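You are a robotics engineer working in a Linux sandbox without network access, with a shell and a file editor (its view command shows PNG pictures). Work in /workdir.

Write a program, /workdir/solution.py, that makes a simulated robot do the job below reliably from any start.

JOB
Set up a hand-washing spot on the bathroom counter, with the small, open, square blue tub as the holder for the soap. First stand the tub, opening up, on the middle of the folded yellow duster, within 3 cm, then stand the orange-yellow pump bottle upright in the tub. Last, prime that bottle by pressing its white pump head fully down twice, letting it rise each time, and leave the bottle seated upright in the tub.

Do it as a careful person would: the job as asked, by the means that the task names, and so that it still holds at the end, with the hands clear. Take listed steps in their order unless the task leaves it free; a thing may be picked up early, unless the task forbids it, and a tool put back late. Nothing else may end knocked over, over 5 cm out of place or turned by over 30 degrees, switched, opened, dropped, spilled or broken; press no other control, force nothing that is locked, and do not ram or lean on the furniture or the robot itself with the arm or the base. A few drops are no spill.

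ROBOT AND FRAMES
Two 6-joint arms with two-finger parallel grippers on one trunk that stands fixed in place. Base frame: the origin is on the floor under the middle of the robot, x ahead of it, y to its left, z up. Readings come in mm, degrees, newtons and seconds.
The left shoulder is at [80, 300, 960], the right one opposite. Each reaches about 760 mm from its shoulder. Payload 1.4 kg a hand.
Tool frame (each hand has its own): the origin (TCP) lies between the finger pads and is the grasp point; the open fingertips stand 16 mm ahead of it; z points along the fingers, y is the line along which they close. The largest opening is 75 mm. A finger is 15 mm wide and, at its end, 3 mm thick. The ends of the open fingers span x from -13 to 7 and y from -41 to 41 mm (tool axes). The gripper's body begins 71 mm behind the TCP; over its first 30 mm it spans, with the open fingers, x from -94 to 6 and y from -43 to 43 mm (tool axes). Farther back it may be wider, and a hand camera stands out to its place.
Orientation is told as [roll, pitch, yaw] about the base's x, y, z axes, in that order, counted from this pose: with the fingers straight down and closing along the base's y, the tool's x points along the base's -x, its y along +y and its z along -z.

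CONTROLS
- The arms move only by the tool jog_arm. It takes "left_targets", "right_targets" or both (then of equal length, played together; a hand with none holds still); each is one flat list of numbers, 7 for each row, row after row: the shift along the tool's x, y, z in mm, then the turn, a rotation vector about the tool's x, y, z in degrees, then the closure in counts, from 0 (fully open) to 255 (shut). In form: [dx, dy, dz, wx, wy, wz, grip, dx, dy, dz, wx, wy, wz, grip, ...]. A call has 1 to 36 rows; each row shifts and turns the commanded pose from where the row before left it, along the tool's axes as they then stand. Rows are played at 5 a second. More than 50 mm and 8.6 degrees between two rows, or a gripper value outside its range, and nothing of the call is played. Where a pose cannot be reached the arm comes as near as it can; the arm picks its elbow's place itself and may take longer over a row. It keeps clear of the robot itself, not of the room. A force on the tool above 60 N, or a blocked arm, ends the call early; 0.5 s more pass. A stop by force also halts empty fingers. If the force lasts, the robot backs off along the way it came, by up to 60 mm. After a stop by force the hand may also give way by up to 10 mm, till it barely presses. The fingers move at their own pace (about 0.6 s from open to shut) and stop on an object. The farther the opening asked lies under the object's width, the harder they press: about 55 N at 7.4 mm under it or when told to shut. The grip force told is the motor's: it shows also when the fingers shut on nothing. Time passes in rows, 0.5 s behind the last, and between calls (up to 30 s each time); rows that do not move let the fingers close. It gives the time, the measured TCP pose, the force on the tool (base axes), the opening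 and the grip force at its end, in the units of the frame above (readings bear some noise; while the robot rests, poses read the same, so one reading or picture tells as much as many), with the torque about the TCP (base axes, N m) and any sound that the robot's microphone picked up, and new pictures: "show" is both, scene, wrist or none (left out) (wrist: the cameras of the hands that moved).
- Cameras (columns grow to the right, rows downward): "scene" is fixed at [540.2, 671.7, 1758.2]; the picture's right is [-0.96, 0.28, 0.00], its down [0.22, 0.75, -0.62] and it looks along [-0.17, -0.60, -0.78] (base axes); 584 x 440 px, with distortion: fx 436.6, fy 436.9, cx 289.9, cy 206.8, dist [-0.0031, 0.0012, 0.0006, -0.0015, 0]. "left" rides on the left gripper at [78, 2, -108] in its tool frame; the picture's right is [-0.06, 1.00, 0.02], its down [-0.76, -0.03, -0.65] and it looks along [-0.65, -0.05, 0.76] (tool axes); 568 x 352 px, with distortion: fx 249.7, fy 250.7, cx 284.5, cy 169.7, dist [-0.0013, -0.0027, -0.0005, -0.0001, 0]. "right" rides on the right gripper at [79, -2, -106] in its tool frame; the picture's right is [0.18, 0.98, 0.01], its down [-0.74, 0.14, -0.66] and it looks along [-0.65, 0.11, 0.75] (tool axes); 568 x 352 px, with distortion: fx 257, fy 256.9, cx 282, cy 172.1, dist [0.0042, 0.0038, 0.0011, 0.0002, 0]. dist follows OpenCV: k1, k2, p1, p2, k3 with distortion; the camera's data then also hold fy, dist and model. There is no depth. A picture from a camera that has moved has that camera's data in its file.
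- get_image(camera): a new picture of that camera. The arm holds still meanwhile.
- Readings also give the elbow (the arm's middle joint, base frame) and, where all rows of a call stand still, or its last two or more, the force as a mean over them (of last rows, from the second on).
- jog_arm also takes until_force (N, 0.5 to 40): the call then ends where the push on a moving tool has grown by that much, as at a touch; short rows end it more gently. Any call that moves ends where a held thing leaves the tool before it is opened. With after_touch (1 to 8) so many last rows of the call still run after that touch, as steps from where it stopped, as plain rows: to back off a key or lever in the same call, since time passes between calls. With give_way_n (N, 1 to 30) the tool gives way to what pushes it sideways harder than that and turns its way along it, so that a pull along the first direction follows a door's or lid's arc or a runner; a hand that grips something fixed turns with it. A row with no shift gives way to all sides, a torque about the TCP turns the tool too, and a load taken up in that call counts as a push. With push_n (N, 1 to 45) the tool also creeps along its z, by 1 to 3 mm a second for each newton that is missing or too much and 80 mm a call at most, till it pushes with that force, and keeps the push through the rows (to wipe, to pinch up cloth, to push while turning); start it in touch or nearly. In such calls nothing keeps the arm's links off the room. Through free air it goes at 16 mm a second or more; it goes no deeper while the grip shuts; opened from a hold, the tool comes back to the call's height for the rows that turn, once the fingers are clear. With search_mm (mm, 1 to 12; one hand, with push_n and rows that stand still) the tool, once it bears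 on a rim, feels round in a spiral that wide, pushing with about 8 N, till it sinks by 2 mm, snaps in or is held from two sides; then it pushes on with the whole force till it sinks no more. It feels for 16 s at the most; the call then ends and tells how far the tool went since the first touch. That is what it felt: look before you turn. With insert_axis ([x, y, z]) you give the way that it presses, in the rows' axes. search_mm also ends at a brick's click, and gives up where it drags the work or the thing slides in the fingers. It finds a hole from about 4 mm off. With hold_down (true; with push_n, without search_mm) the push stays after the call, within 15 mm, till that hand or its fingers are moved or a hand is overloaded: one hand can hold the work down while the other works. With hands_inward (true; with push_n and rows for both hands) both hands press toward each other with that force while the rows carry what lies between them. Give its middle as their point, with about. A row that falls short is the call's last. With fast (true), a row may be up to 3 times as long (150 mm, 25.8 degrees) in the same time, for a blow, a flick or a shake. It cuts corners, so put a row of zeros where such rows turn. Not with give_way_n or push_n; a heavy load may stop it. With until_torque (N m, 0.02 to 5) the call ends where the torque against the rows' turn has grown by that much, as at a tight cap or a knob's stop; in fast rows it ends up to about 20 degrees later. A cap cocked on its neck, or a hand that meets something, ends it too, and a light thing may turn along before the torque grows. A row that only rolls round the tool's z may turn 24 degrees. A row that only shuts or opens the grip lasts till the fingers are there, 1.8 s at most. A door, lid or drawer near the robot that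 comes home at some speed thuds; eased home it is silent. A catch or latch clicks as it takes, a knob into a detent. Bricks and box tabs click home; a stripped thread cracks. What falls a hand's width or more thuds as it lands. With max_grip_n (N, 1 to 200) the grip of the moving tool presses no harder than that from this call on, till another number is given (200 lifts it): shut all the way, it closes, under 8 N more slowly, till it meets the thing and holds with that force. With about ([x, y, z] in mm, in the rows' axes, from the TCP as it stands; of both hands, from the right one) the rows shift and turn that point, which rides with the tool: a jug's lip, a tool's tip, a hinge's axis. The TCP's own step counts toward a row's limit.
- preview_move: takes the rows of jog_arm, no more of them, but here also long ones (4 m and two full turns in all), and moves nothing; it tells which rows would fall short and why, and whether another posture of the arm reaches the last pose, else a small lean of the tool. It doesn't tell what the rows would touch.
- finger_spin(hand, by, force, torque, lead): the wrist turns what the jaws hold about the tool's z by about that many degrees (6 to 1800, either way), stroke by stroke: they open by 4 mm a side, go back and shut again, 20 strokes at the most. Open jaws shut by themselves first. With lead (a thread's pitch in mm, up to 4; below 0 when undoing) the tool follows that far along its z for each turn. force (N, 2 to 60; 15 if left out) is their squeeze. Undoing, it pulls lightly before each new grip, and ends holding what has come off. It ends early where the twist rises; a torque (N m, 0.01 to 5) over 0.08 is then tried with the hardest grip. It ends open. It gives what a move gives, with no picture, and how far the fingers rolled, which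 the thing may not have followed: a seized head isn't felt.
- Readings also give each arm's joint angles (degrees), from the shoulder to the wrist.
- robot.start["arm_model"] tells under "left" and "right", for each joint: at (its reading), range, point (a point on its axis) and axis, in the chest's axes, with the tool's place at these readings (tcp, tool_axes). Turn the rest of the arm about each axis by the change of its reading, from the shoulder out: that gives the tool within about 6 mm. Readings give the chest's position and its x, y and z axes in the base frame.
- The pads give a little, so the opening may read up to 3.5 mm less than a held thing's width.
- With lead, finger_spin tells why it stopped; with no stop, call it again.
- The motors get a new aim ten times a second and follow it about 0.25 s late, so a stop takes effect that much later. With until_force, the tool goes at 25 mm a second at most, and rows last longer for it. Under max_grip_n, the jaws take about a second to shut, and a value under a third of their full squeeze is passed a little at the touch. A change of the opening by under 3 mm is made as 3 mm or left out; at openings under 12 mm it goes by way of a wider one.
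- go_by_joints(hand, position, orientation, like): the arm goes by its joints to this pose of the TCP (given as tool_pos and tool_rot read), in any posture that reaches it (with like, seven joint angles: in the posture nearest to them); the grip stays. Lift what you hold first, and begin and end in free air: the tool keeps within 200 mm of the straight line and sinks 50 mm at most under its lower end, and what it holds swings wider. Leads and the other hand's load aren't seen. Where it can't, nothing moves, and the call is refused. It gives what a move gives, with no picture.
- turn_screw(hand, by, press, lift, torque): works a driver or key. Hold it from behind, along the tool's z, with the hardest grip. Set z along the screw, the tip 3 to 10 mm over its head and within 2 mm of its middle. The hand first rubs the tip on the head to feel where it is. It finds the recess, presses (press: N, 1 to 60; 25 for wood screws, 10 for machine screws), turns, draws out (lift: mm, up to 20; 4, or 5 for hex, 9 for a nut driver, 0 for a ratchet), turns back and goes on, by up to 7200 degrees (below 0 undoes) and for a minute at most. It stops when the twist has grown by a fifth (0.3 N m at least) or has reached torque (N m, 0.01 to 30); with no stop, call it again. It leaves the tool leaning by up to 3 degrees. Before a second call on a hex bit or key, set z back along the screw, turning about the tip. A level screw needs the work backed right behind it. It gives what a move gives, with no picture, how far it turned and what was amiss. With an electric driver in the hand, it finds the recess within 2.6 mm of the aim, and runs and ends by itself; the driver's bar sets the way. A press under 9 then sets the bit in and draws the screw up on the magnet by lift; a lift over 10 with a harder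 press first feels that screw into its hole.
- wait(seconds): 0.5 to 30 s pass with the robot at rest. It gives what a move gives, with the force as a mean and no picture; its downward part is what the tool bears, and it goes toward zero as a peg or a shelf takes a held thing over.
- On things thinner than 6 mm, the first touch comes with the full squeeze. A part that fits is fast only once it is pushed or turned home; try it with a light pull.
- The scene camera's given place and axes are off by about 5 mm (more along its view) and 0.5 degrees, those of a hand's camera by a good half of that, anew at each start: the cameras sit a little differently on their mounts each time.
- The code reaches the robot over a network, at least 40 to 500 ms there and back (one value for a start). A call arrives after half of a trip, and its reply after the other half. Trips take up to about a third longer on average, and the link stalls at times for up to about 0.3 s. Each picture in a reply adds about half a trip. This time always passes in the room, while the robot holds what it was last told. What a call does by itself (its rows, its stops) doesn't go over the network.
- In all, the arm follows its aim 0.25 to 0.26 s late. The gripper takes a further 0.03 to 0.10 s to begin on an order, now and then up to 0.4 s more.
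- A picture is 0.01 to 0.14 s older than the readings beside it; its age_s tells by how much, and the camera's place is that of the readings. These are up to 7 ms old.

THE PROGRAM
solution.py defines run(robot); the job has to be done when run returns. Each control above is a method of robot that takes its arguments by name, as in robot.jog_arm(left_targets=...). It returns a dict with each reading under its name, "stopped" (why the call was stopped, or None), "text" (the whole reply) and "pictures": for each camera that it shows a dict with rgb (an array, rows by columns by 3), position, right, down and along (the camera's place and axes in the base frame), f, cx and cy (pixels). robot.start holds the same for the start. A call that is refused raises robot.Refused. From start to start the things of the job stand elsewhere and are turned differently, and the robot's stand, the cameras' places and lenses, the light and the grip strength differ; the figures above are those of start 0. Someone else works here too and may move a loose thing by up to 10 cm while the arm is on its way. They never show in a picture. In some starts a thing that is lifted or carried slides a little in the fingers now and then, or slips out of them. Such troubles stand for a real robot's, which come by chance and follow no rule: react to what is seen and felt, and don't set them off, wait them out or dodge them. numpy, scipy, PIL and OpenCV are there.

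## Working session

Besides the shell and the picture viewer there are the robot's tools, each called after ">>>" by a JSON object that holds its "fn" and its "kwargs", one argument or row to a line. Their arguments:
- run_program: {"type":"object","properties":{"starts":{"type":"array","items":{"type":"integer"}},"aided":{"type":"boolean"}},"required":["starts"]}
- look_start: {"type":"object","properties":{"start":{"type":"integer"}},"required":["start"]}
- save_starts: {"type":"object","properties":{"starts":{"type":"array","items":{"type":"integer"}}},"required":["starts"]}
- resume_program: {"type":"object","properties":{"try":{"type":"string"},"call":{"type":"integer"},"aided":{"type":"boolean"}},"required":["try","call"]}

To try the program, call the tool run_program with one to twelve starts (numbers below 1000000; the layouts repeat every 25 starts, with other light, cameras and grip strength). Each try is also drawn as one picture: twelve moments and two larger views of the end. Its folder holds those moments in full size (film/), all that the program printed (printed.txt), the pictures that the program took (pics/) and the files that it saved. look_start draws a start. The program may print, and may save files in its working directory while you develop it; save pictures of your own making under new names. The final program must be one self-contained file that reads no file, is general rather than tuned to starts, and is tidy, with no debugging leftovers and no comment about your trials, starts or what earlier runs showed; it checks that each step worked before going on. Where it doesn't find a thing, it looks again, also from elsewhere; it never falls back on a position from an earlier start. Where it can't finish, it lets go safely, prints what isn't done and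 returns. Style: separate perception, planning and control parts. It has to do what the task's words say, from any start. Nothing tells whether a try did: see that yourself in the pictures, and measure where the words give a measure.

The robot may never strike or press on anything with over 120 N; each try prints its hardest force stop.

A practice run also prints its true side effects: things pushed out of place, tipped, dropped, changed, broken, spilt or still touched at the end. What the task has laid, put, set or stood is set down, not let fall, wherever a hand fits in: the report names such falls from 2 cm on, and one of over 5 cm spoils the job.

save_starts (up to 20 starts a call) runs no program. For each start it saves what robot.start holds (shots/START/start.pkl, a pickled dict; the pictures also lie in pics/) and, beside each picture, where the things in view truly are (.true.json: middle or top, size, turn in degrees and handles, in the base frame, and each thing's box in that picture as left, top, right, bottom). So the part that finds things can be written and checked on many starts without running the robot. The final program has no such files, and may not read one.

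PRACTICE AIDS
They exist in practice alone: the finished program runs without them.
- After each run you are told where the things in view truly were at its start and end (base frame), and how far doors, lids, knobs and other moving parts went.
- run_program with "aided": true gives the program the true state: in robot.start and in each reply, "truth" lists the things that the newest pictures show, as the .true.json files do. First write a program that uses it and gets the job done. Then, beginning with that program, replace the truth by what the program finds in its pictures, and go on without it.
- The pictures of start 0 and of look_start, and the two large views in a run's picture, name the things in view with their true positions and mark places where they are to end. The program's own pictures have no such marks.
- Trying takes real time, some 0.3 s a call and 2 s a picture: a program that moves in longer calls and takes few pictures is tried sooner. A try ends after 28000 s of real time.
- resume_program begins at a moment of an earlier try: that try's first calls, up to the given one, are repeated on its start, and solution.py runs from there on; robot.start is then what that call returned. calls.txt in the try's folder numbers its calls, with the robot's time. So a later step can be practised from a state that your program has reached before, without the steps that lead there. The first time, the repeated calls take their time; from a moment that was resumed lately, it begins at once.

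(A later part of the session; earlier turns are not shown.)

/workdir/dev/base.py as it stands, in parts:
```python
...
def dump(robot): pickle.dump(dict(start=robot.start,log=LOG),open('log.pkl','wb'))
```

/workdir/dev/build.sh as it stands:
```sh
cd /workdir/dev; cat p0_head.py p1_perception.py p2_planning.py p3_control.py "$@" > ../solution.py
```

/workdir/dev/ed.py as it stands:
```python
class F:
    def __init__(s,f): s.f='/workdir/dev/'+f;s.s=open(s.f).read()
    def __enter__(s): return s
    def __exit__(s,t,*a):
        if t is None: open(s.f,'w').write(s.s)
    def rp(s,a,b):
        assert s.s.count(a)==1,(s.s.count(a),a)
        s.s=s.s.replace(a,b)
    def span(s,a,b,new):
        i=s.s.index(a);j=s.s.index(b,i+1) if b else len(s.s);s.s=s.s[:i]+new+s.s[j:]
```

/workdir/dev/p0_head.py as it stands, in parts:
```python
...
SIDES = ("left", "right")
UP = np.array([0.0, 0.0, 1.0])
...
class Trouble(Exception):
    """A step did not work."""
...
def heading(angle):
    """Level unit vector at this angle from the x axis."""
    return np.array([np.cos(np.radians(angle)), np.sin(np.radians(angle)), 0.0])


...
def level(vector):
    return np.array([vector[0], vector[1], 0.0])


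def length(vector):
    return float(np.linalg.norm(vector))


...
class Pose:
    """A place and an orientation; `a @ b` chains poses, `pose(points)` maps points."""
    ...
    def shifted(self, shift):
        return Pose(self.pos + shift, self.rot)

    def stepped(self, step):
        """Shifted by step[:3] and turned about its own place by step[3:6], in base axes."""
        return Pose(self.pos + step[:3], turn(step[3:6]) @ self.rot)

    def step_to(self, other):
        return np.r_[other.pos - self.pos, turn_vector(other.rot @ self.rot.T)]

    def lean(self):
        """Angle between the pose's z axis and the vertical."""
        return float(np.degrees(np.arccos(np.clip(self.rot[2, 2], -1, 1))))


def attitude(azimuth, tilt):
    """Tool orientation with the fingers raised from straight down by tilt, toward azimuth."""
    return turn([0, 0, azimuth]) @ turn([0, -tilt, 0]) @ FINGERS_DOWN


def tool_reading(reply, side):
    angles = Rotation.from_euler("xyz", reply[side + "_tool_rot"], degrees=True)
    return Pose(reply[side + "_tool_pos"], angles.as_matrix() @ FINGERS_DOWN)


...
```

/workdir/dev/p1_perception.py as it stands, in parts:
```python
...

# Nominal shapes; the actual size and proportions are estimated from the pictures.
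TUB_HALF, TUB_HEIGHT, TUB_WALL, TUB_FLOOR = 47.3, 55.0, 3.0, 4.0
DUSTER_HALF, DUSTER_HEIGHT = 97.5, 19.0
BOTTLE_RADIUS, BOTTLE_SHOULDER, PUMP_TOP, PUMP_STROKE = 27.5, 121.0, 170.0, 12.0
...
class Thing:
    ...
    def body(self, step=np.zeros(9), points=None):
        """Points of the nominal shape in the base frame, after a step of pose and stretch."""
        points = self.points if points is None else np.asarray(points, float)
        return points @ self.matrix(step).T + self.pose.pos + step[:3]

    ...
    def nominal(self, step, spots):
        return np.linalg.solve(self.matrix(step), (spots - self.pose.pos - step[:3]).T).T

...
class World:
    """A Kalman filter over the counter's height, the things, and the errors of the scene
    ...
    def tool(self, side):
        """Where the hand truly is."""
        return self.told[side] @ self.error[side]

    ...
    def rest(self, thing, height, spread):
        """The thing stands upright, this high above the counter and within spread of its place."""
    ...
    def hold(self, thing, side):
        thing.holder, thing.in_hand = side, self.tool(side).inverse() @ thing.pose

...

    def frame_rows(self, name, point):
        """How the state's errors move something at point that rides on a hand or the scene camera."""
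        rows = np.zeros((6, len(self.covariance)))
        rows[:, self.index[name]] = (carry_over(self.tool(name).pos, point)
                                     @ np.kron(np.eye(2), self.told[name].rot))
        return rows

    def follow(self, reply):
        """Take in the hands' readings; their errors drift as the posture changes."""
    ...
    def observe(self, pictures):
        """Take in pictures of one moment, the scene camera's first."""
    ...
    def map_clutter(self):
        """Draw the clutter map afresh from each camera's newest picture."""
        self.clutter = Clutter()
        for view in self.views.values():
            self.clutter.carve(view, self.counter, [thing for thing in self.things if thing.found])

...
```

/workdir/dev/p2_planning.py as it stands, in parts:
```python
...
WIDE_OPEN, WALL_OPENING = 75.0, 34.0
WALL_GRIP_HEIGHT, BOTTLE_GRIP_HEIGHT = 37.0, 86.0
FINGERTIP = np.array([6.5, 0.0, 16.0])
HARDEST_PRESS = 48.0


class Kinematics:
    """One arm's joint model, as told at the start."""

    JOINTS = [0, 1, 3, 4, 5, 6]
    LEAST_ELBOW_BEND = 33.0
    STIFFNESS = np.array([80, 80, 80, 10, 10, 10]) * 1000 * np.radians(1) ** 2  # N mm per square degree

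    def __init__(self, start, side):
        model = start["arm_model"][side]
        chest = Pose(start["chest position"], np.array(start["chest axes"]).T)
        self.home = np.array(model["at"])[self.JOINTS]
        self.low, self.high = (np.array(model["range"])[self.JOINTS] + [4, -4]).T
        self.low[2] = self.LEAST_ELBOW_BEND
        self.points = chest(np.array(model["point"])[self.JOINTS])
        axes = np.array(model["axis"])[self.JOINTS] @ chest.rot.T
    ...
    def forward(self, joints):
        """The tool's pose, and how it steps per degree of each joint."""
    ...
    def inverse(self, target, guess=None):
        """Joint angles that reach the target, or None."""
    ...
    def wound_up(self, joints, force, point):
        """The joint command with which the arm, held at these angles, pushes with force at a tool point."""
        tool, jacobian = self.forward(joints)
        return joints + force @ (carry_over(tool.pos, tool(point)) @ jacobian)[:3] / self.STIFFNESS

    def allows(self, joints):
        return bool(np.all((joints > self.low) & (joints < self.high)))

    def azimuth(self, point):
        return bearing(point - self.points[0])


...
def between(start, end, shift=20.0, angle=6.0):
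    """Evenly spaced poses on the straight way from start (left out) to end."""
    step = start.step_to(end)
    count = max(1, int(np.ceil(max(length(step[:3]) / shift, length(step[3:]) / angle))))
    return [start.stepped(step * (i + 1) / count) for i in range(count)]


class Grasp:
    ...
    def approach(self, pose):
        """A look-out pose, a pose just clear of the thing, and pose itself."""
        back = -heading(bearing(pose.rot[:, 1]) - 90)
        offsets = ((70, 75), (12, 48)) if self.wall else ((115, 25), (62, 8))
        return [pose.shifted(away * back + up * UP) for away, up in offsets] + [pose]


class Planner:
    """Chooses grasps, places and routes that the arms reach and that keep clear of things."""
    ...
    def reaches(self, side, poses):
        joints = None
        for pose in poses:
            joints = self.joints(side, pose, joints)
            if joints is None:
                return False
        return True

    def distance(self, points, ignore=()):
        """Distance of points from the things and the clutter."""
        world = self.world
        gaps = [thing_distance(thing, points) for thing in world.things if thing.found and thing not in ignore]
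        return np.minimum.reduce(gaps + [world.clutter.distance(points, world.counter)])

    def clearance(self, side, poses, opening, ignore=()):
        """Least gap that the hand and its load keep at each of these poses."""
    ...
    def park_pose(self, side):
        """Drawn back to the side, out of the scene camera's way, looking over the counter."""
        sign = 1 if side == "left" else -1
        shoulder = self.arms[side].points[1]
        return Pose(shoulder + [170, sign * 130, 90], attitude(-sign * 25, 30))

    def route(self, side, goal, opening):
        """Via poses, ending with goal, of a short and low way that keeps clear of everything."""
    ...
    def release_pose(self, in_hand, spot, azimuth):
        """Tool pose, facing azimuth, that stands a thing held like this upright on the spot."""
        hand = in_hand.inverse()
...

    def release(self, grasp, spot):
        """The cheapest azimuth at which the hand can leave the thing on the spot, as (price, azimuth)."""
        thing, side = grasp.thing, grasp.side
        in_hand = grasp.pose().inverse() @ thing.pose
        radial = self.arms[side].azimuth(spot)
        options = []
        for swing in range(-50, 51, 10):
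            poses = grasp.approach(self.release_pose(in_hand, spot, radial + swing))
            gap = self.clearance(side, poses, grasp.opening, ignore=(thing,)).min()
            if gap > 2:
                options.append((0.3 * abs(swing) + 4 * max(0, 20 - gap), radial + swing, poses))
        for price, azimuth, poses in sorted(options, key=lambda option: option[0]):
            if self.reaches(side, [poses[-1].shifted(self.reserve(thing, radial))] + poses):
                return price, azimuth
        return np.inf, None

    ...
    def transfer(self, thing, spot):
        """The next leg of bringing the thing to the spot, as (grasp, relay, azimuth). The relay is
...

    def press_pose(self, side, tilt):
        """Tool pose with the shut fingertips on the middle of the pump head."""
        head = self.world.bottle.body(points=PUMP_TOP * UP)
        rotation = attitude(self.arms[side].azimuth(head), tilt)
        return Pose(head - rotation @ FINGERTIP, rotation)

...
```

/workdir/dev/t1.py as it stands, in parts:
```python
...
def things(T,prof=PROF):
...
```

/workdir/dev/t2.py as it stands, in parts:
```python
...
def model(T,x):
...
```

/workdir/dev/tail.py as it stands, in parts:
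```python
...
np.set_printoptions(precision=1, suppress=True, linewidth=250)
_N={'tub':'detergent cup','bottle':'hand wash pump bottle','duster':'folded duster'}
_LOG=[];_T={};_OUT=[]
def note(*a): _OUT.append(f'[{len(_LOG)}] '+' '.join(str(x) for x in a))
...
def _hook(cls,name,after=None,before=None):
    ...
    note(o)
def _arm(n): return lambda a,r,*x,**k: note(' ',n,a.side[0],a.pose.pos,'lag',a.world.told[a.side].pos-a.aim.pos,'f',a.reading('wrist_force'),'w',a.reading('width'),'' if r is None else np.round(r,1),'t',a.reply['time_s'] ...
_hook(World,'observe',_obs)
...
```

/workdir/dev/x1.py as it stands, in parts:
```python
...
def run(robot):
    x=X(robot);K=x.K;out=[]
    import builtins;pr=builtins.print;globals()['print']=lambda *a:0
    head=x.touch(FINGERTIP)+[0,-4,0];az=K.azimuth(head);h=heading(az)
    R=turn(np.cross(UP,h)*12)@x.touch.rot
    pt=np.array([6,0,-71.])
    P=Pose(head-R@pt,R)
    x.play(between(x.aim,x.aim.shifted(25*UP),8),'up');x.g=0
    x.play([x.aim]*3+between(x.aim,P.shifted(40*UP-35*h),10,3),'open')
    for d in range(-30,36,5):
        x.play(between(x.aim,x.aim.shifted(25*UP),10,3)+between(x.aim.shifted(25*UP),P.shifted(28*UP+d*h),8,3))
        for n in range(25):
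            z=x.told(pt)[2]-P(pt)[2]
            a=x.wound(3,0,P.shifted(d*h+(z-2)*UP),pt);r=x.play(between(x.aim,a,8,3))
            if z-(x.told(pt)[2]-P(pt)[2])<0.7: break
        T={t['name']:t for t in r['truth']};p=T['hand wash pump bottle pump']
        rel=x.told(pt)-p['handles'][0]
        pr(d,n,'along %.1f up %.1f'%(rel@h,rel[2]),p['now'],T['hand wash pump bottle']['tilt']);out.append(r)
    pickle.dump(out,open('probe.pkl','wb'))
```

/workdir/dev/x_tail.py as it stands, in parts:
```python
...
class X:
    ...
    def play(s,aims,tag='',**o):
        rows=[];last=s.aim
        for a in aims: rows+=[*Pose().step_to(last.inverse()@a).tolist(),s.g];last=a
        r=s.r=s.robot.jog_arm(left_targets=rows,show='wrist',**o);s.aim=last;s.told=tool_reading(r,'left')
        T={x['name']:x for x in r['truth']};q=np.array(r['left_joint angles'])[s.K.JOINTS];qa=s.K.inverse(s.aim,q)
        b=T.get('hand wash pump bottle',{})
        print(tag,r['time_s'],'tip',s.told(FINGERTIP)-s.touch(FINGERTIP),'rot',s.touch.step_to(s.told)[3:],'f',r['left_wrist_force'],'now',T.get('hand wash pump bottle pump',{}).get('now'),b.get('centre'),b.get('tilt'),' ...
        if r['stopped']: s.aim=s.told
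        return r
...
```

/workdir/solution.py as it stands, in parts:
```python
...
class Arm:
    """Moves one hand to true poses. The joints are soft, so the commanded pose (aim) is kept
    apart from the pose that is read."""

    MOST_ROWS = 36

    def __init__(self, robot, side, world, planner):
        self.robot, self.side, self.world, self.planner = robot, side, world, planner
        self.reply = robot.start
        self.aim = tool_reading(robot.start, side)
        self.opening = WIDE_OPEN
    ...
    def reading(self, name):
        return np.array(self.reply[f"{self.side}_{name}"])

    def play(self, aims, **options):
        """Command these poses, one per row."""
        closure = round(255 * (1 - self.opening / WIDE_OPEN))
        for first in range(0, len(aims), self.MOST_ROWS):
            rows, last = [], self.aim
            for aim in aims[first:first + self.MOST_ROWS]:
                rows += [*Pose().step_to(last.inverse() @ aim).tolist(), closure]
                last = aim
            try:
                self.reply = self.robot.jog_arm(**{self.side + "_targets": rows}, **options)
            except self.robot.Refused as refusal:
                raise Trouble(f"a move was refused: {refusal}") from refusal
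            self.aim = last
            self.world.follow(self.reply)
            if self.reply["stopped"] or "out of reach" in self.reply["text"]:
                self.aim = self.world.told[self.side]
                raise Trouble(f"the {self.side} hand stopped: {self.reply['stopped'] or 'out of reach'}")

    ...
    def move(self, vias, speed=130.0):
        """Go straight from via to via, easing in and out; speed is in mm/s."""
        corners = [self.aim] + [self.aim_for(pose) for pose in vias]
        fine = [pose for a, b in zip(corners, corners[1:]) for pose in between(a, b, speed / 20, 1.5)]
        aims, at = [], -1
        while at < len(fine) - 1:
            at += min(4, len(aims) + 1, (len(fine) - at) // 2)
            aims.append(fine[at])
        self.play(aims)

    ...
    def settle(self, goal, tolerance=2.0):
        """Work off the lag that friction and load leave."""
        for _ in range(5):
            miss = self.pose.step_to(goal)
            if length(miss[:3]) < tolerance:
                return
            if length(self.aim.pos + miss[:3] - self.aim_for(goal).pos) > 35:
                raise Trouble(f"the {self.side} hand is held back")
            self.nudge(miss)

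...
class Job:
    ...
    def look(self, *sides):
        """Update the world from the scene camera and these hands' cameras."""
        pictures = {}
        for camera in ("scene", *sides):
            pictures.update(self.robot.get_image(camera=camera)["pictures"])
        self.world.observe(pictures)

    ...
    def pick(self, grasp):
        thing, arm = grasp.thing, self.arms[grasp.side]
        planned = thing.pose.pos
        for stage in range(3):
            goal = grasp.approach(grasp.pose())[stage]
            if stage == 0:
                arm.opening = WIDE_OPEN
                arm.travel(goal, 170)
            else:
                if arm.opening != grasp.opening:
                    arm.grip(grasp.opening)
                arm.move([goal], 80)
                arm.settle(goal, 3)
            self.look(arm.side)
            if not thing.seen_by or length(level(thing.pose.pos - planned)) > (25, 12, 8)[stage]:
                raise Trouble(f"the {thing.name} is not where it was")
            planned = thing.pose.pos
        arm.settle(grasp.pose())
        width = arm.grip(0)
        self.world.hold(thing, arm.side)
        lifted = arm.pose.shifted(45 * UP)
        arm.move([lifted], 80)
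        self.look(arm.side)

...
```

View /workdir/v/m.png

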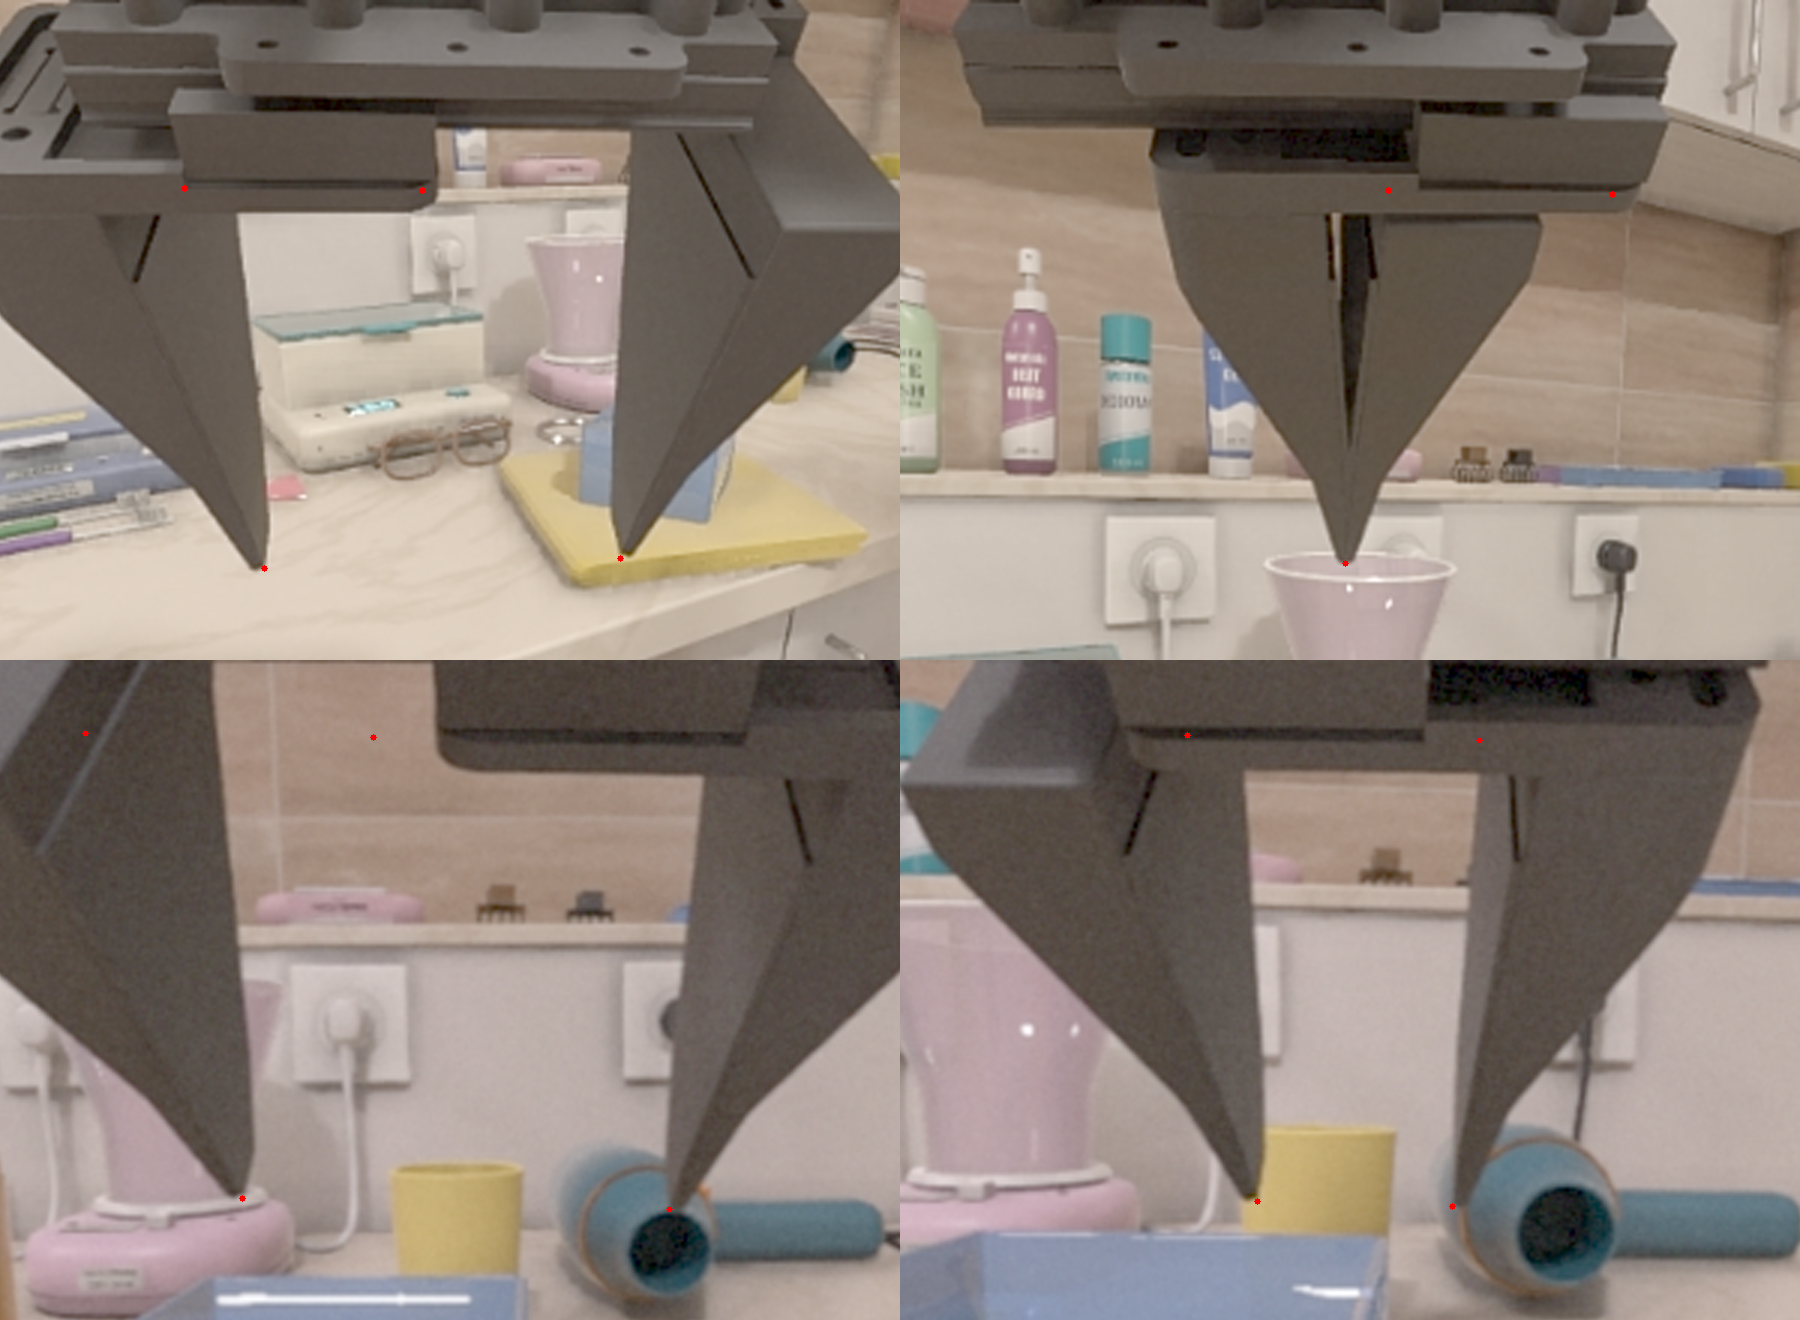

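```bash
cd /workdir/dev; cat > e.py <<'E'
from ed import F
with F('p2_planning.py') as f:
    f.rp('''FINGERTIP = np.array([6.5, 0.0, 16.0])
HARDEST_PRESS = 48.0
''','''WEIGHTS = {"tub": 0.5, "bottle": 3.0}
# The heel of each hand: the straight front edge of a finger's base plate, between the open
# fingers. It is wide and close to the soft wrist, which suits it for pressing the pump.
HEEL = {"left": np.array([4.0, 9.0, -61.5]), "right": np.array([4.0, -9.0, -61.5])}
HARDEST_PRESS = 44
''')
    f.rp('''    LEAST_ELBOW_BEND = 33.0
''','''    LEAST_ELBOW_BEND = 33.0
    MOST_WIND_UP = 32.0  # an arm whose tool is turned farther from its command counts as blocked
''')
    f.span("    def allows(self","    def azimuth(",'''    def hardest_press(self, joints, point):
        """The greatest downward force that the arm can keep up at a tool point."""
        for force in range(HARDEST_PRESS, 0, -1):
            command = self.wound_up(joints, -force * UP, point)
            if (np.all((command > self.low) & (command < self.high))
                    and abs((command - joints)[1:4].sum()) < self.MOST_WIND_UP):
                return force
        return 0

''')
    f.span("    def press_pose(",None,'''    def refuge(self, grasp, origin):
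        """A free place near origin, and an azimuth, to set down what a hand holds."""
        thing = grasp.thing
        rim = np.hypot(thing.points[:, 0], thing.points[:, 1]).max()
        shifts = sorted(itertools.product((0, 30, 60), range(-120, 121, 30), (0,)), key=length)
        for place in level(origin) + self.world.counter * UP + shifts:
            if self.distance(place + np.outer((5, 30, 55), UP), (thing,)).min() > rim - 5:
                azimuth = self.release(grasp, place)[1]
                if azimuth is not None:
                    return place, azimuth
        raise Trouble(f"there is no room to set the {thing.name} down")

    def press_pose(self, side, tilt):
        """Tool pose with the heel of the hand on the middle of the pump head."""
        head = self.world.bottle.body(points=PUMP_TOP * UP)
        rotation = attitude(self.arms[side].azimuth(head), tilt)
        return Pose(head - rotation @ HEEL[side], rotation)

    def press_approach(self, side, tilt):
        """A look-out pose, and a pose just over the pump head."""
        pose = self.press_pose(side, tilt)
        back = -heading(self.arms[side].azimuth(pose.pos))
        return [pose.shifted(100 * back + 45 * UP), pose.shifted(15 * UP)]

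    def presser(self):
        """The side and tilt with which a hand can press the pump hardest."""
        options = []
        for tilt, side in itertools.product(range(30, 66, 3), SIDES):
            joints = self.joints(side, self.press_pose(side, tilt))
            poses = self.press_approach(side, tilt)
            if joints is not None and self.reaches(side, poses + [poses[-1].shifted(15 * UP)]):
                options.append((self.arms[side].hardest_press(joints, HEEL[side]), side, tilt))
        if not options:
            raise Trouble("no hand reaches the pump")
        return max(options)[1:]


''')
    f.rp('''        in_hand = grasp.pose().inverse() @ thing.pose
        radial''','''        in_hand = thing.in_hand if thing.holder else grasp.pose().inverse() @ thing.pose
        radial''')
with F('p1_perception.py') as f:
    f.rp('''    def frame_rows(self''','''    def strain(self, side):
        """A changing push bends the arm, and makes the bottle sink and lean on the soft duster."""
        for name, spread in ((side, [3, 3, 3, 1, 1, 1]), ("bottle", [0.5, 0.5, 1.5, 0.5, 0.5, 0])):
            index = self.index[name][:6]
            self.covariance[index, index] += np.square(spread)

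    def frame_rows(self''')
E
python e.py
cat > p3_control.py <<'E'
# ======================================================================================
# Control
# ======================================================================================

class Arm:
    """Moves one hand to true poses. The joints are soft, so the commanded pose (aim) is kept
    apart from the pose that is read."""

    MOST_ROWS = 36

    def __init__(self, robot, side, world, planner):
        self.robot, self.side, self.world, self.planner = robot, side, world, planner
        self.model = planner.arms[side]
        self.reply = robot.start
        self.aim = tool_reading(robot.start, side)
        self.opening = WIDE_OPEN
        self.load = 0.0

    @property
    def pose(self):
        return self.world.tool(self.side)

    @property
    def told(self):
        return self.world.told[self.side]

    def reading(self, name):
        return np.array(self.reply[f"{self.side}_{name}"])

    def play(self, aims, **options):
        """Command these poses, one per row."""
        closure = round(255 * (1 - self.opening / WIDE_OPEN))
        for first in range(0, len(aims), self.MOST_ROWS):
            rows, last = [], self.aim
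            for aim in aims[first:first + self.MOST_ROWS]:
                rows += [*Pose().step_to(last.inverse() @ aim).tolist(), closure]
                last = aim
            try:
                self.reply = self.robot.jog_arm(**{self.side + "_targets": rows}, **options)
            except self.robot.Refused as refusal:
                raise Trouble(f"a move was refused: {refusal}") from refusal
            self.aim = last
            self.world.follow(self.reply)
            if self.reply["stopped"] or "out of reach" in self.reply["text"]:
                self.aim = self.told
                raise Trouble(f"the {self.side} hand stopped: {self.reply['stopped'] or 'out of reach'}")

    def pushing(self, told, force, point=(0, 0, 0)):
        """The aim at which the arm, standing at the pose told, exerts force at a tool point."""
        joints = self.model.inverse(told) if force.any() else None
        return told if joints is None else self.model.forward(self.model.wound_up(joints, force, point))[0]

    def aim_for(self, pose):
        return self.pushing(pose @ self.world.error[self.side].inverse(), self.load * UP)

    def move(self, vias, speed=130.0):
        """Go straight from via to via, easing in and out; speed is in mm/s."""
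        corners = [self.aim] + [self.aim_for(pose) for pose in vias]
        fine = [pose for a, b in zip(corners, corners[1:]) for pose in between(a, b, speed / 20, 1.5)]
        aims, at = [], -1
        while at < len(fine) - 1:
            at += min(4, len(aims) + 1, (len(fine) - at) // 2)
            aims.append(fine[at])
        self.play(aims)

    def travel(self, goal, speed=130.0):
        opening = max(self.opening, self.world.opening[self.side])
        self.move(self.planner.route(self.side, goal, opening), speed)

    def nudge(self, step, speed=40.0):
        self.play(between(self.aim, self.aim.stepped(step), speed / 5))

    def settle(self, goal, tolerance=2.0):
        """Work off the lag that friction and load leave; the height may be off by twice the tolerance."""
        for _ in range(5):
            miss = self.pose.step_to(goal)
            if length(miss[:3] * [1, 1, 0.5]) < tolerance and length(miss[3:]) < tolerance:
                return
            if length(self.aim.pos + miss[:3] - self.aim_for(goal).pos) > 40:
                raise Trouble(f"the {self.side} hand is held back")
            self.nudge(miss)

    def grip(self, opening, **options):
        self.opening = opening
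        self.play([self.aim] * 2, **options)
        return float(self.reading("width"))

    def relax(self):
        """Aim at where the hand is, so that it neither bears nor pushes anything."""
        self.load = 0.0
        self.play(between(self.aim, self.told.shifted(-2 * UP), 8, 3))

    def lower_onto(self, goal):
        """Sink toward goal in small steps until something bears the hand or its load;
        tells how far above the goal that is."""
        self.nudge(self.pose.step_to(goal.shifted(9 * UP)))
        stalls = 0
        for _ in range(12):
            before = self.pose.pos[2]
            drift = np.clip(level(goal.pos - self.pose.pos), -2, 2) * (stalls == 0)
            self.nudge(np.r_[drift - 4 * UP, 0, 0, 0])
            stalls = stalls + 1 if before - self.pose.pos[2] < 1.8 else 0
            if stalls >= (2 if self.pose.pos[2] < goal.pos[2] + 7 else 5):
                break
        return self.pose.pos[2] - goal.pos[2]


class Job:
    """The steps of the job. Each round looks at the counter and does the first step not yet done."""

    ROUNDS = 16

    def __init__(self, robot):
        self.robot = robot
        self.world = World(robot.start)
        self.planner = Planner(robot.start, self.world)
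        self.arms = {side: Arm(robot, side, self.world, self.planner) for side in SIDES}
        self.grasp = self.origin = None
        self.strokes = 0

    # ---- looking

    def look(self, *sides):
        """Update the world from the scene camera and these hands' cameras."""
        pictures = {}
        for camera in ("scene", *sides):
            pictures.update(self.robot.get_image(camera=camera)["pictures"])
        self.world.observe(pictures)

    def park(self, side):
        arm, goal = self.arms[side], self.planner.park_pose(side)
        if length(arm.pose.pos - goal.pos) > 30:
            arm.travel(goal, 170)

    def survey(self):
        """Draw both hands clear and find all the things."""
        for side in SIDES:
            self.park(side)
        self.look(*SIDES)
        self.world.map_clutter()
        for thing in self.world.things:
            if not thing.seen_by:
                raise Trouble(f"the {thing.name} is not to be seen")

    def duster_middle(self):
        return self.world.duster.pose(DUSTER_HEIGHT * UP)

    def tub_middle(self):
        return self.world.tub.pose(TUB_FLOOR * UP)

    def tub_in_place(self, tolerance=22):
        tub = self.world.tub
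        return tub.pose.lean() < 10 and length(level(tub.pose.pos - self.duster_middle())) < tolerance

    def bottle_in_tub(self):
        bottle = self.world.bottle
        return bottle.pose.lean() < 10 and length(bottle.pose.pos - self.tub_middle()) < 35

    # ---- carrying

    def check_hold(self, grasp):
        low, high = (0.8, 9) if grasp.wall else (40, 68)
        if not low < self.world.opening[grasp.side] < high:
            raise Trouble(f"the {grasp.thing.name} is not in the hand")

    def pick(self, grasp):
        thing, arm = grasp.thing, self.arms[grasp.side]
        self.grasp = grasp
        for stage, leeway in enumerate((25, 12, 8)):
            self.origin = thing.pose.pos
            goal = grasp.approach(grasp.pose())[stage]
            if stage == 0:
                arm.opening = WIDE_OPEN
                arm.travel(goal, 170)
            else:
                if arm.opening != grasp.opening:
                    arm.grip(grasp.opening)
                arm.move([goal], 80)
                arm.settle(goal, 3)
            self.look(arm.side)
            if not thing.seen_by or length(level(thing.pose.pos - self.origin)) > leeway:
                raise Trouble(f"the {thing.name} is not where it was")
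        arm.settle(grasp.pose())
        arm.grip(0)
        self.check_hold(grasp)
        self.world.hold(thing, arm.side)
        arm.load = WEIGHTS[thing.name]
        arm.move([arm.pose, arm.pose.shifted(35 * UP)], 80)
        self.look(arm.side)
        self.check_hold(grasp)

    def put(self, grasp, spot, azimuth, headroom):
        """Stand the held thing on the place that spot() tells."""
        thing, arm = grasp.thing, self.arms[grasp.side]

        def goal():
            return self.planner.release_pose(thing.in_hand, spot(), azimuth)

        for _ in range(5):
            if length(level(thing.pose.pos - spot())) > 25:
                arm.travel(goal().shifted((headroom + 8) * UP))
            else:
                arm.settle(goal().shifted(headroom * UP))
            self.look(*SIDES)
            self.check_hold(grasp)
            if length(level(thing.pose.pos - spot())) < 4 and thing.pose.lean() < 3:
                break
        if length(level(thing.pose.pos - spot())) > 10:
            raise Trouble(f"the {thing.name} does not come over its place")
        if arm.lower_onto(goal()) > 16:
            raise Trouble(f"the {thing.name} is caught above its place")
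        arm.relax()
        self.world.rest(thing, spot()[2] - self.world.counter, 3)
        arm.grip(grasp.opening)
        arm.move(grasp.approach(arm.pose)[1::-1], 80)
        self.grasp = None
        self.look(arm.side)

    def put_at(self, grasp, place, azimuth):
        height = place[2] - self.world.counter
        self.put(grasp, lambda: level(place) + (self.world.counter + height) * UP, azimuth, 20)

    def bring(self, thing, spot, headroom):
        """Carry the thing to the spot, or to where the other hand can take it on."""
        grasp, relay, azimuth = self.planner.transfer(thing, spot())
        self.strokes = 0
        self.pick(grasp)
        if relay is None:
            self.put(grasp, spot, azimuth, headroom)
        else:
            self.put_at(grasp, relay, azimuth)

    def recover(self):
        """After a failed carry, set down what is still held, open the hand and draw it back."""
        grasp = self.grasp
        if grasp is None:
            return
        thing, arm = grasp.thing, self.arms[grasp.side]
        if thing.holder:
            arm.grip(0)
            try:
                self.check_hold(grasp)
            except Trouble:
                arm.load = 0.0
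                self.world.rest(thing, 0, 40)
        if thing.holder:
            arm.move([arm.pose.shifted(15 * UP)], 60)
            self.look(*SIDES)
            self.put_at(grasp, *self.planner.refuge(grasp, self.origin))
            return
        if arm.opening == 0:
            arm.grip(grasp.opening)
        self.grasp = None
        if self.planner.clearance(arm.side, [arm.pose], arm.opening).min() < 25:
            arm.move(grasp.approach(arm.pose)[1::-1], 80)

    # ---- priming

    def heel_on_bottle(self, side):
        """Where the heel of the hand is in the bottle's frame, as the hand's camera sees it."""
        world = self.world
        world.strain(side)
        world.observe(self.robot.get_image(camera=side)["pictures"])
        if not world.bottle.seen_by:
            return None
        return world.bottle.nominal(np.zeros(9), world.tool(side)(HEEL[side]))

    def stroke(self, side, tilt):
        """Press the pump until it gives no further, then let it rise."""
        arm, heel = self.arms[side], HEEL[side]
        for _ in range(2):
            arm.settle(self.planner.press_approach(side, tilt)[1])
            self.look(*SIDES)
        if abs(arm.lower_onto(self.planner.press_pose(side, tilt))) > 16:
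            raise Trouble("the pump head is not felt where it is seen")
        touch = arm.told
        hardest = arm.model.hardest_press(arm.model.inverse(touch), heel)
        heights = []
        for force in [*range(2, hardest - 1, 4), hardest]:
            sunk = arm.told(heel)[2] - touch(heel)[2]
            arm.play(between(arm.aim, arm.pushing(touch.shifted(sunk * UP), -force * UP, heel), 8, 3))
            seen = self.heel_on_bottle(side)
            note('  F', force, 'told', arm.told(heel) - touch(heel), 'seen', seen, 'f', arm.reading('wrist_force'), 'now', _T.get('hand wash pump bottle pump', {}).get('now'), 'L', _T.get('hand wash pump bottle', {}).get('tilt'))
            if seen is not None:
                heights.append(seen[2])
                if len(heights) > 2 and heights[0] - heights[-1] > 9 and heights[-2] - heights[-1] < 0.6:
                    break
        arm.play(between(arm.aim, touch, 12, 3))
        arm.move([self.planner.press_approach(side, tilt)[1].shifted(5 * UP)], 60)
        self.strokes += 1

    def prime(self):
        side, tilt = self.planner.presser()
        arm, bottle = self.arms[side], self.world.bottle
        stood = bottle.pose.pos
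        arm.opening = WIDE_OPEN
        arm.travel(self.planner.press_approach(side, tilt)[0])
        self.look(*SIDES)
        if not bottle.seen_by or length(bottle.pose.pos - stood) > 15:
            raise Trouble("the bottle is not where it was")
        arm.move([self.planner.press_approach(side, tilt)[1]], 60)
        while self.strokes < 2:
            self.stroke(side, tilt)
        arm.move([self.planner.press_approach(side, tilt)[0]], 60)

    # ---- the whole job

    def next_step(self):
        """Do the first step that is not done; tells whether there was one."""
        world = self.world
        if not self.tub_in_place():
            self.bring(world.tub, self.duster_middle, 20)
        elif not self.bottle_in_tub():
            self.bring(world.bottle, self.tub_middle, 66)
        elif self.strokes < 2:
            self.prime()
        else:
            return False
        return True

    def do(self):
        self.world.observe({"scene": self.robot.start["pictures"]["scene"]})
        for side, arm in self.arms.items():
            arm.move([arm.pose.shifted(100 * UP), self.planner.park_pose(side)])
        for _ in range(self.ROUNDS):
            try:
                self.recover()
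                self.survey()
                if not self.next_step():
                    print("Done.")
                    return
            except Trouble as trouble:
                print(f"Trying again: {trouble}"[:150])


def run(robot):
    Job(robot).do()
E
python - <<'E'
from ed import F
with F('tail.py') as f:
    f.rp("_hook(World,'observe',_obs)","""_EV=[];_D=[0]
def _ev(name):
    o=getattr(World,name)
    def f(s,*a,**k):
        if _D[0]==0 and name!='__init__': _EV.append((len(_LOG),name,[x.name if isinstance(x,Thing) else x for x in a],dict(_T)))
        _D[0]+=1
        try: return o(s,*a,**k)
        finally: _D[0]-=1
    setattr(World,name,f)
for _n in('__init__','observe','follow','hold','rest','loosen','strain','map_clutter','lose'):
    if hasattr(World,_n): _ev(_n)
_hook(World,'observe',_obs)
_hook(Planner,'presser',lambda p,r:note('presser',r))""")
    f.rp("pickle.dump((robot.start,_LOG),","pickle.dump((robot.start,_LOG,_EV),")
E
sh build.sh tail.py
```

```text
(no output)
```

>>> {"fn": "run_program", "kwargs": {
  "starts": [1,2,3,5],
  "aided": true
}}

```text
start 1: the program ran to its end; ended at 87 s after 78 calls; force stops 0; side effects: none; picture: runs/010_start1/film.png
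truly, at the start (base frame, mm): detergent cup middle [584.0, -211.0, 899.0], turned -63.0 degrees; folded duster middle [479.0, 318.0, 881.0]; hand wash pump bottle middle [617.0, 157.0, 940.0], turned 111.0 degrees; washer cup top [584.0, -211.0, 876.0], turned -63.0 degrees; hand wash pump bottle pump middle [622.0, 159.0, 1036.0], slid to -0.0 (shut 0.0, open 12.0); spectacles middle [647.0, 383.0, 893.0], turned -68.0 degrees; silver bangle middle [688.0, 225.0, 876.0], turned 12.0 degrees; dental retainer middle [637.0, 532.0, 876.0], turned -41.0 degrees; counter top right drawer middle [726.0, -428.0, 703.0], slid to 0.0 (shut 0.0, open 391.0); tablet middle [686.0, 122.0, 878.0], turned -125.0 degrees; rinsing cup middle [715.0, -14.0, 909.0], turned -9.0 degrees; tablet middle [705.0, 140.0, 878.0], turned -17.0 degrees; pill dish middle [701.0, 128.0, 877.0], turned -17.0 degrees; ultrasonic cleaner start button middle [748.0, 333.0, 919.0], slid to -0.0 (shut 0.0, open 3.0); tablet middle [710.0, 117.0, 878.0], turned 91.0 degrees
truly, at the end (base frame, mm): detergent cup middle [485.0, 320.0, 918.0], turned 2.0 degrees; folded duster middle [479.0, 318.0, 881.0]; hand wash pump bottle middle [617.0, 157.0, 940.0], turned 111.0 degrees; washer cup top [486.0, 320.0, 895.0], turned 2.0 degrees; hand wash pump bottle pump middle [622.0, 159.0, 1036.0], slid to -0.0 (shut 0.0, open 12.0); spectacles middle [647.0, 383.0, 893.0], turned -68.0 degrees; silver bangle middle [688.0, 225.0, 876.0], turned 12.0 degrees; tablet middle [686.0, 122.0, 878.0], turned -125.0 degrees; tablet middle [705.0, 140.0, 878.0], turned -17.0 degrees; pill dish middle [701.0, 128.0, 877.0], turned -17.0 degrees; ultrasonic cleaner start button middle [748.0, 333.0, 919.0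], slid to -0.0 (shut 0.0, open 3.0); tablet middle [710.0, 117.0, 878.0], turned 91.0 degrees; dental retainer middle [637.0, 532.0, 876.0], turned -41.0 degrees; facial steamer switch middle [789.0, 118.0, 916.0], slid to 0.0 (shut 0.0, open 12.0); rinsing cup middle [715.0, -14.0, 909.0], turned -9.0 degrees; ultrasonic cleaner middle [803.0, 395.0, 924.0], turned -84.0 degrees
truly, parts that move: hand wash pump bottle pump slides from 0 (shut) to 12 (open) mm: -0 at the start, -0 to -0 on the way, -0 at the end; counter top right drawer slides from 0 (shut) to 391 (open) mm: 0 at the start, 0 to 0 on the way, 0 at the end; ultrasonic cleaner start button slides from 0 (shut) to 3 (open) mm: -0 at the start, -0 to -0 on the way, -0 at the end; hair dryer switch slides from 0 (shut) to 18 (open) mm: 0 at the start, 0 to 0 on the way, 0 at the end; facial steamer switch slides from 0 (shut) to 12 (open) mm: 0 at the start, 0 to 0 on the way, 0 at the end; ultrasonic cleaner lid turns from 0 (shut) to 98 (open) degrees: -0 at the start, -0 to -0 on the way, -0 at the end
Trying again: the tub is not where it was
Trying again: no clear way for the left hand
Trying again: no clear way for the left hand
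Trying again: no clear way for the left hand
Trying again: no clear way for the left hand
Trying again: no clear way for the left hand
Trying again: no clear way for the left hand
Trying again: no clear way for the left hand
Trying again: no clear way for the left hand
Trying again: no clear way for the left hand
Trying again: no clear way for the left hand
Trying again: no clear way for the left hand
Trying again: no clear way for the left hand
Trying again: no clear way for the left hand

start 2: the program ran to its end; ended at 19 s after 14 calls; force stops 0; side effects: none; picture: runs/010_start2/film.png
truly, at the start (base frame, mm): detergent cup middle [526.0, -292.0, 904.0], turned 84.0 degrees; folded duster middle [451.0, 252.0, 886.0]; hand wash pump bottle middle [565.0, -55.0, 945.0], turned -152.0 degrees; washer cup top [526.0, -292.0, 881.0], turned 84.0 degrees; hand wash pump bottle pump middle [562.0, -50.0, 1040.0], slid to -0.0 (shut 0.0, open 12.0); spectacles middle [644.0, 198.0, 897.0], turned -92.0 degrees; rinsing cup middle [640.0, -190.0, 914.0], turned -21.0 degrees; dental retainer middle [660.0, 343.0, 881.0], turned -2.0 degrees; silver bangle middle [598.0, 59.0, 881.0], turned 6.0 degrees; toothbrush middle [649.0, 508.0, 885.0], turned -94.0 degrees; tablet middle [623.0, -40.0, 883.0], turned -121.0 degrees; ultrasonic cleaner start button middle [699.0, 151.0, 924.0], slid to -0.0 (shut 0.0, open 3.0); pill dish middle [637.0, -33.0, 882.0], turned -13.0 degrees; tablet middle [647.0, -43.0, 883.0], turned 95.0 degrees; counter top right drawer middle [564.0, -599.0, 708.0], slid to 0.0 (shut 0.0, open 391.0); hair dryer middle [713.0, -379.0, 914.0], turned -92.0 degrees
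truly, at the end (base frame, mm): detergent cup middle [542.0, -223.0, 904.0], turned 83.0 degrees; folded duster middle [451.0, 252.0, 886.0]; hand wash pump bottle middle [565.0, -55.0, 945.0], turned -152.0 degrees; washer cup top [542.0, -223.0, 881.0], turned 83.0 degrees; hand wash pump bottle pump middle [562.0, -50.0, 1040.0], slid to -0.0 (shut 0.0, open 12.0); rinsing cup middle [640.0, -190.0, 914.0], turned -21.0 degrees; tablet middle [647.0, -43.0, 883.0], turned 95.0 degrees; pill dish middle [637.0, -33.0, 882.0], turned -13.0 degrees; hair dryer middle [713.0, -379.0, 914.0], turned -92.0 degrees; facial steamer switch middle [708.0, -69.0, 921.0], slid to 0.0 (shut 0.0, open 12.0); hair dryer switch middle [762.0, -370.0, 921.0], slid to 0.0 (shut 0.0, open 18.0); silver bangle middle [598.0, 59.0, 881.0], turned 6.0 degrees; facial steamer middle [762.0, -57.0, 962.0], turned -92.0 degrees; facial steamer cord middle [855.0, -145.0, 922.0]; hair dryer cord middle [753.0, -507.0, 891.0]; facial steamer plug middle [883.0, -152.0, 1032.0], turned -92.0 degrees
truly, parts that move: hand wash pump bottle pump slides from 0 (shut) to 12 (open) mm: -0 at the start, -0 to -0 on the way, -0 at the end; ultrasonic cleaner start button slides from 0 (shut) to 3 (open) mm: -0 at the start, -0 to -0 on the way, -0 at the end; counter top right drawer slides from 0 (shut) to 391 (open) mm: 0 at the start, 0 to 0 on the way, 0 at the end; facial steamer switch slides from 0 (shut) to 12 (open) mm: 0 at the start, 0 to 0 on the way, 0 at the end; hair dryer switch slides from 0 (shut) to 18 (open) mm: 0 at the start, 0 to 0 on the way, 0 at the end
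Trying again: the tub is not where it was
Trying again: no clear way for the right hand
Trying again: no clear way for the right hand
Trying again: no clear way for the right hand
Trying again: no clear way for the right hand
Trying again: no clear way for the right hand
Trying again: no clear way for the right hand
Trying again: no clear way for the right hand
Trying again: no clear way for the right hand
Trying again: no clear way for the right hand
Trying again: no clear way for the right hand
Trying again: no clear way for the right hand
Trying again: no clear way for the right hand
Trying again: no clear way for the right hand
Trying again: no clear way for the right hand
Trying again: no clear way for the right hand

start 3: the program ran to its end; ended at 177 s after 202 calls; force stops 0; side effects: none; picture: runs/010_start3/film.png
truly, at the start (base frame, mm): detergent cup middle [495.0, -160.0, 904.0], turned -2.0 degrees; folded duster middle [480.0, 325.0, 886.0]; hand wash pump bottle middle [525.0, 147.0, 944.0], turned -120.0 degrees; hand wash pump bottle pump middle [521.0, 150.0, 1040.0], slid to -0.0 (shut 0.0, open 12.0); spectacles middle [623.0, 365.0, 897.0], turned -83.0 degrees; dental retainer middle [575.0, 517.0, 881.0], turned 27.0 degrees; counter top right drawer middle [670.0, -435.0, 707.0], slid to 0.0 (shut 0.0, open 391.0); silver bangle middle [673.0, 220.0, 880.0], turned 11.0 degrees; ultrasonic cleaner start button middle [685.0, 327.0, 923.0], slid to -0.0 (shut 0.0, open 3.0); tablet middle [631.0, 78.0, 882.0], turned 12.0 degrees; tablet middle [624.0, 53.0, 882.0], turned -96.0 degrees; pill dish middle [634.0, 65.0, 882.0], turned 12.0 degrees; tablet middle [647.0, 60.0, 882.0], turned 120.0 degrees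; hair dryer middle [782.0, -194.0, 914.0], turned -83.0 degrees; counter left door middle [397.0, 317.0, 464.0], turned to 0.0 degrees (shut 0.0, open 105.0); hair dryer cord middle [841.0, -313.0, 891.0]
truly, at the end (base frame, mm): detergent cup middle [483.0, 327.0, 916.0], turned 95.0 degrees; folded duster middle [480.0, 325.0, 885.0]; hand wash pump bottle middle [482.0, 319.0, 961.0], turned -106.0 degrees; washer cup top [483.0, 327.0, 893.0], turned 95.0 degrees; hand wash pump bottle pump middle [476.0, 320.0, 1056.0], slid to -0.0 (shut 0.0, open 12.0); dental retainer middle [575.0, 517.0, 881.0], turned 27.0 degrees; spectacles middle [623.0, 365.0, 897.0], turned -83.0 degrees; toothbrush middle [579.0, 672.0, 885.0], turned -85.0 degrees
truly, parts that move: hand wash pump bottle pump slides from 0 (shut) to 12 (open) mm: -0 at the start, -0 to 12 on the way, -0 at the end; counter top right drawer slides from 0 (shut) to 391 (open) mm: 0 at the start, 0 to 0 on the way, 0 at the end; ultrasonic cleaner start button slides from 0 (shut) to 3 (open) mm: -0 at the start, -0 to -0 on the way, -0 at the end; counter left door turns from 0 (shut) to 105 (open) degrees: 0 at the start, 0 to 0 on the way, 0 at the end; hair dryer switch slides from 0 (shut) to 18 (open) mm: 0 at the start, 0 to 0 on the way, 0 at the end; facial steamer switch slides from 0 (shut) to 12 (open) mm: 0 at the start, 0 to 0 on the way, 0 at the end; straightener jaw turns from 0 (shut) to 10 (open) degrees: -0 at the start, -0 to -0 on the way, -0 at the end; ultrasonic cleaner lid turns from 0 (shut) to 98 (open) degrees: -0 at the start, -0 to -0 on the way, -0 at the end
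Done.

start 5: the program ran to its end; ended at 196 s after 148 calls; force stops 0; side effects: none; picture: runs/010_start5/film.png
truly, at the start (base frame, mm): detergent cup middle [473.0, -182.0, 906.0], turned -43.0 degrees; folded duster middle [438.0, 273.0, 888.0]; hand wash pump bottle middle [507.0, 22.0, 946.0], turned -126.0 degrees; hand wash pump bottle pump middle [502.0, 25.0, 1042.0], slid to -0.0 (shut 0.0, open 12.0); silver bangle middle [604.0, 144.0, 882.0], turned -46.0 degrees; spectacles middle [633.0, 284.0, 899.0], turned -91.0 degrees; tablet middle [598.0, 34.0, 884.0], turned -119.0 degrees; tablet middle [615.0, 54.0, 884.0], turned -11.0 degrees; pill dish middle [612.0, 41.0, 884.0], turned -11.0 degrees; tablet middle [622.0, 31.0, 884.0], turned 97.0 degrees; dental retainer middle [642.0, 447.0, 883.0], turned 1.0 degrees; ultrasonic cleaner start button middle [693.0, 257.0, 925.0], slid to -0.0 (shut 0.0, open 3.0); counter top right drawer middle [605.0, -500.0, 709.0], slid to 0.0 (shut 0.0, open 391.0); rinsing cup middle [682.0, -96.0, 916.0], turned -41.0 degrees; counter left door middle [405.0, 276.0, 466.0], turned to 0.0 degrees (shut 0.0, open 105.0)
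truly, at the end (base frame, mm): detergent cup middle [461.0, -108.0, 906.0], turned -63.0 degrees; folded duster middle [438.0, 273.0, 888.0]; hand wash pump bottle middle [507.0, 22.0, 946.0], turned -126.0 degrees; hand wash pump bottle pump middle [502.0, 25.0, 1042.0], slid to -0.0 (shut 0.0, open 12.0); tablet middle [598.0, 34.0, 884.0], turned -119.0 degrees; pill dish middle [612.0, 41.0, 884.0], turned -11.0 degrees; tablet middle [622.0, 31.0, 884.0], turned 97.0 degrees; tablet middle [615.0, 54.0, 884.0], turned -11.0 degrees; silver bangle middle [604.0, 144.0, 882.0], turned -46.0 degrees; rinsing cup middle [682.0, -96.0, 916.0], turned -41.0 degrees; facial steamer switch middle [715.0, 39.0, 923.0], slid to 0.0 (shut 0.0, open 12.0); bath brush middle [277.0, -766.0, 1358.0], turned -179.0 degrees; facial steamer middle [769.0, 54.0, 964.0], turned -89.0 degrees; spectacles middle [633.0, 284.0, 899.0], turned -91.0 degrees; hair dryer middle [739.0, -271.0, 916.0], turned -89.0 degrees; ultrasonic cleaner start button middle [693.0, 257.0, 925.0], slid to -0.0 (shut 0.0, open 3.0)
truly, parts that move: hand wash pump bottle pump slides from 0 (shut) to 12 (open) mm: -0 at the start, -0 to -0 on the way, -0 at the end; ultrasonic cleaner start button slides from 0 (shut) to 3 (open) mm: -0 at the start, -0 to -0 on the way, -0 at the end; counter top right drawer slides from 0 (shut) to 391 (open) mm: 0 at the start, 0 to 0 on the way, 0 at the end; counter left door turns from 0 (shut) to 105 (open) degrees: 0 at the start, 0 to 0 on the way, 0 at the end; hair dryer switch slides from 0 (shut) to 18 (open) mm: 0 at the start, 0 to 0 on the way, 0 at the end; facial steamer switch slides from 0 (shut) to 12 (open) mm: 0 at the start, 0 to 0 on the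 way, 0 at the end
Trying again: the tub is not where it was
Trying again: the tub is not where it was
Trying again: the tub is not where it was
Trying again: the tub is not where it was
Trying again: the tub is not where it was
Trying again: the tub is not where it was
Trying again: the tub is not where it was
Trying again: the tub is not where it was
Trying again: the tub is not where it was
Trying again: the tub is not where it was
Trying again: the tub is not where it was
Trying again: the tub is not where it was
Trying again: the tub is not where it was
Trying again: the tub is not where it was
Trying again: the tub is not where it was
```

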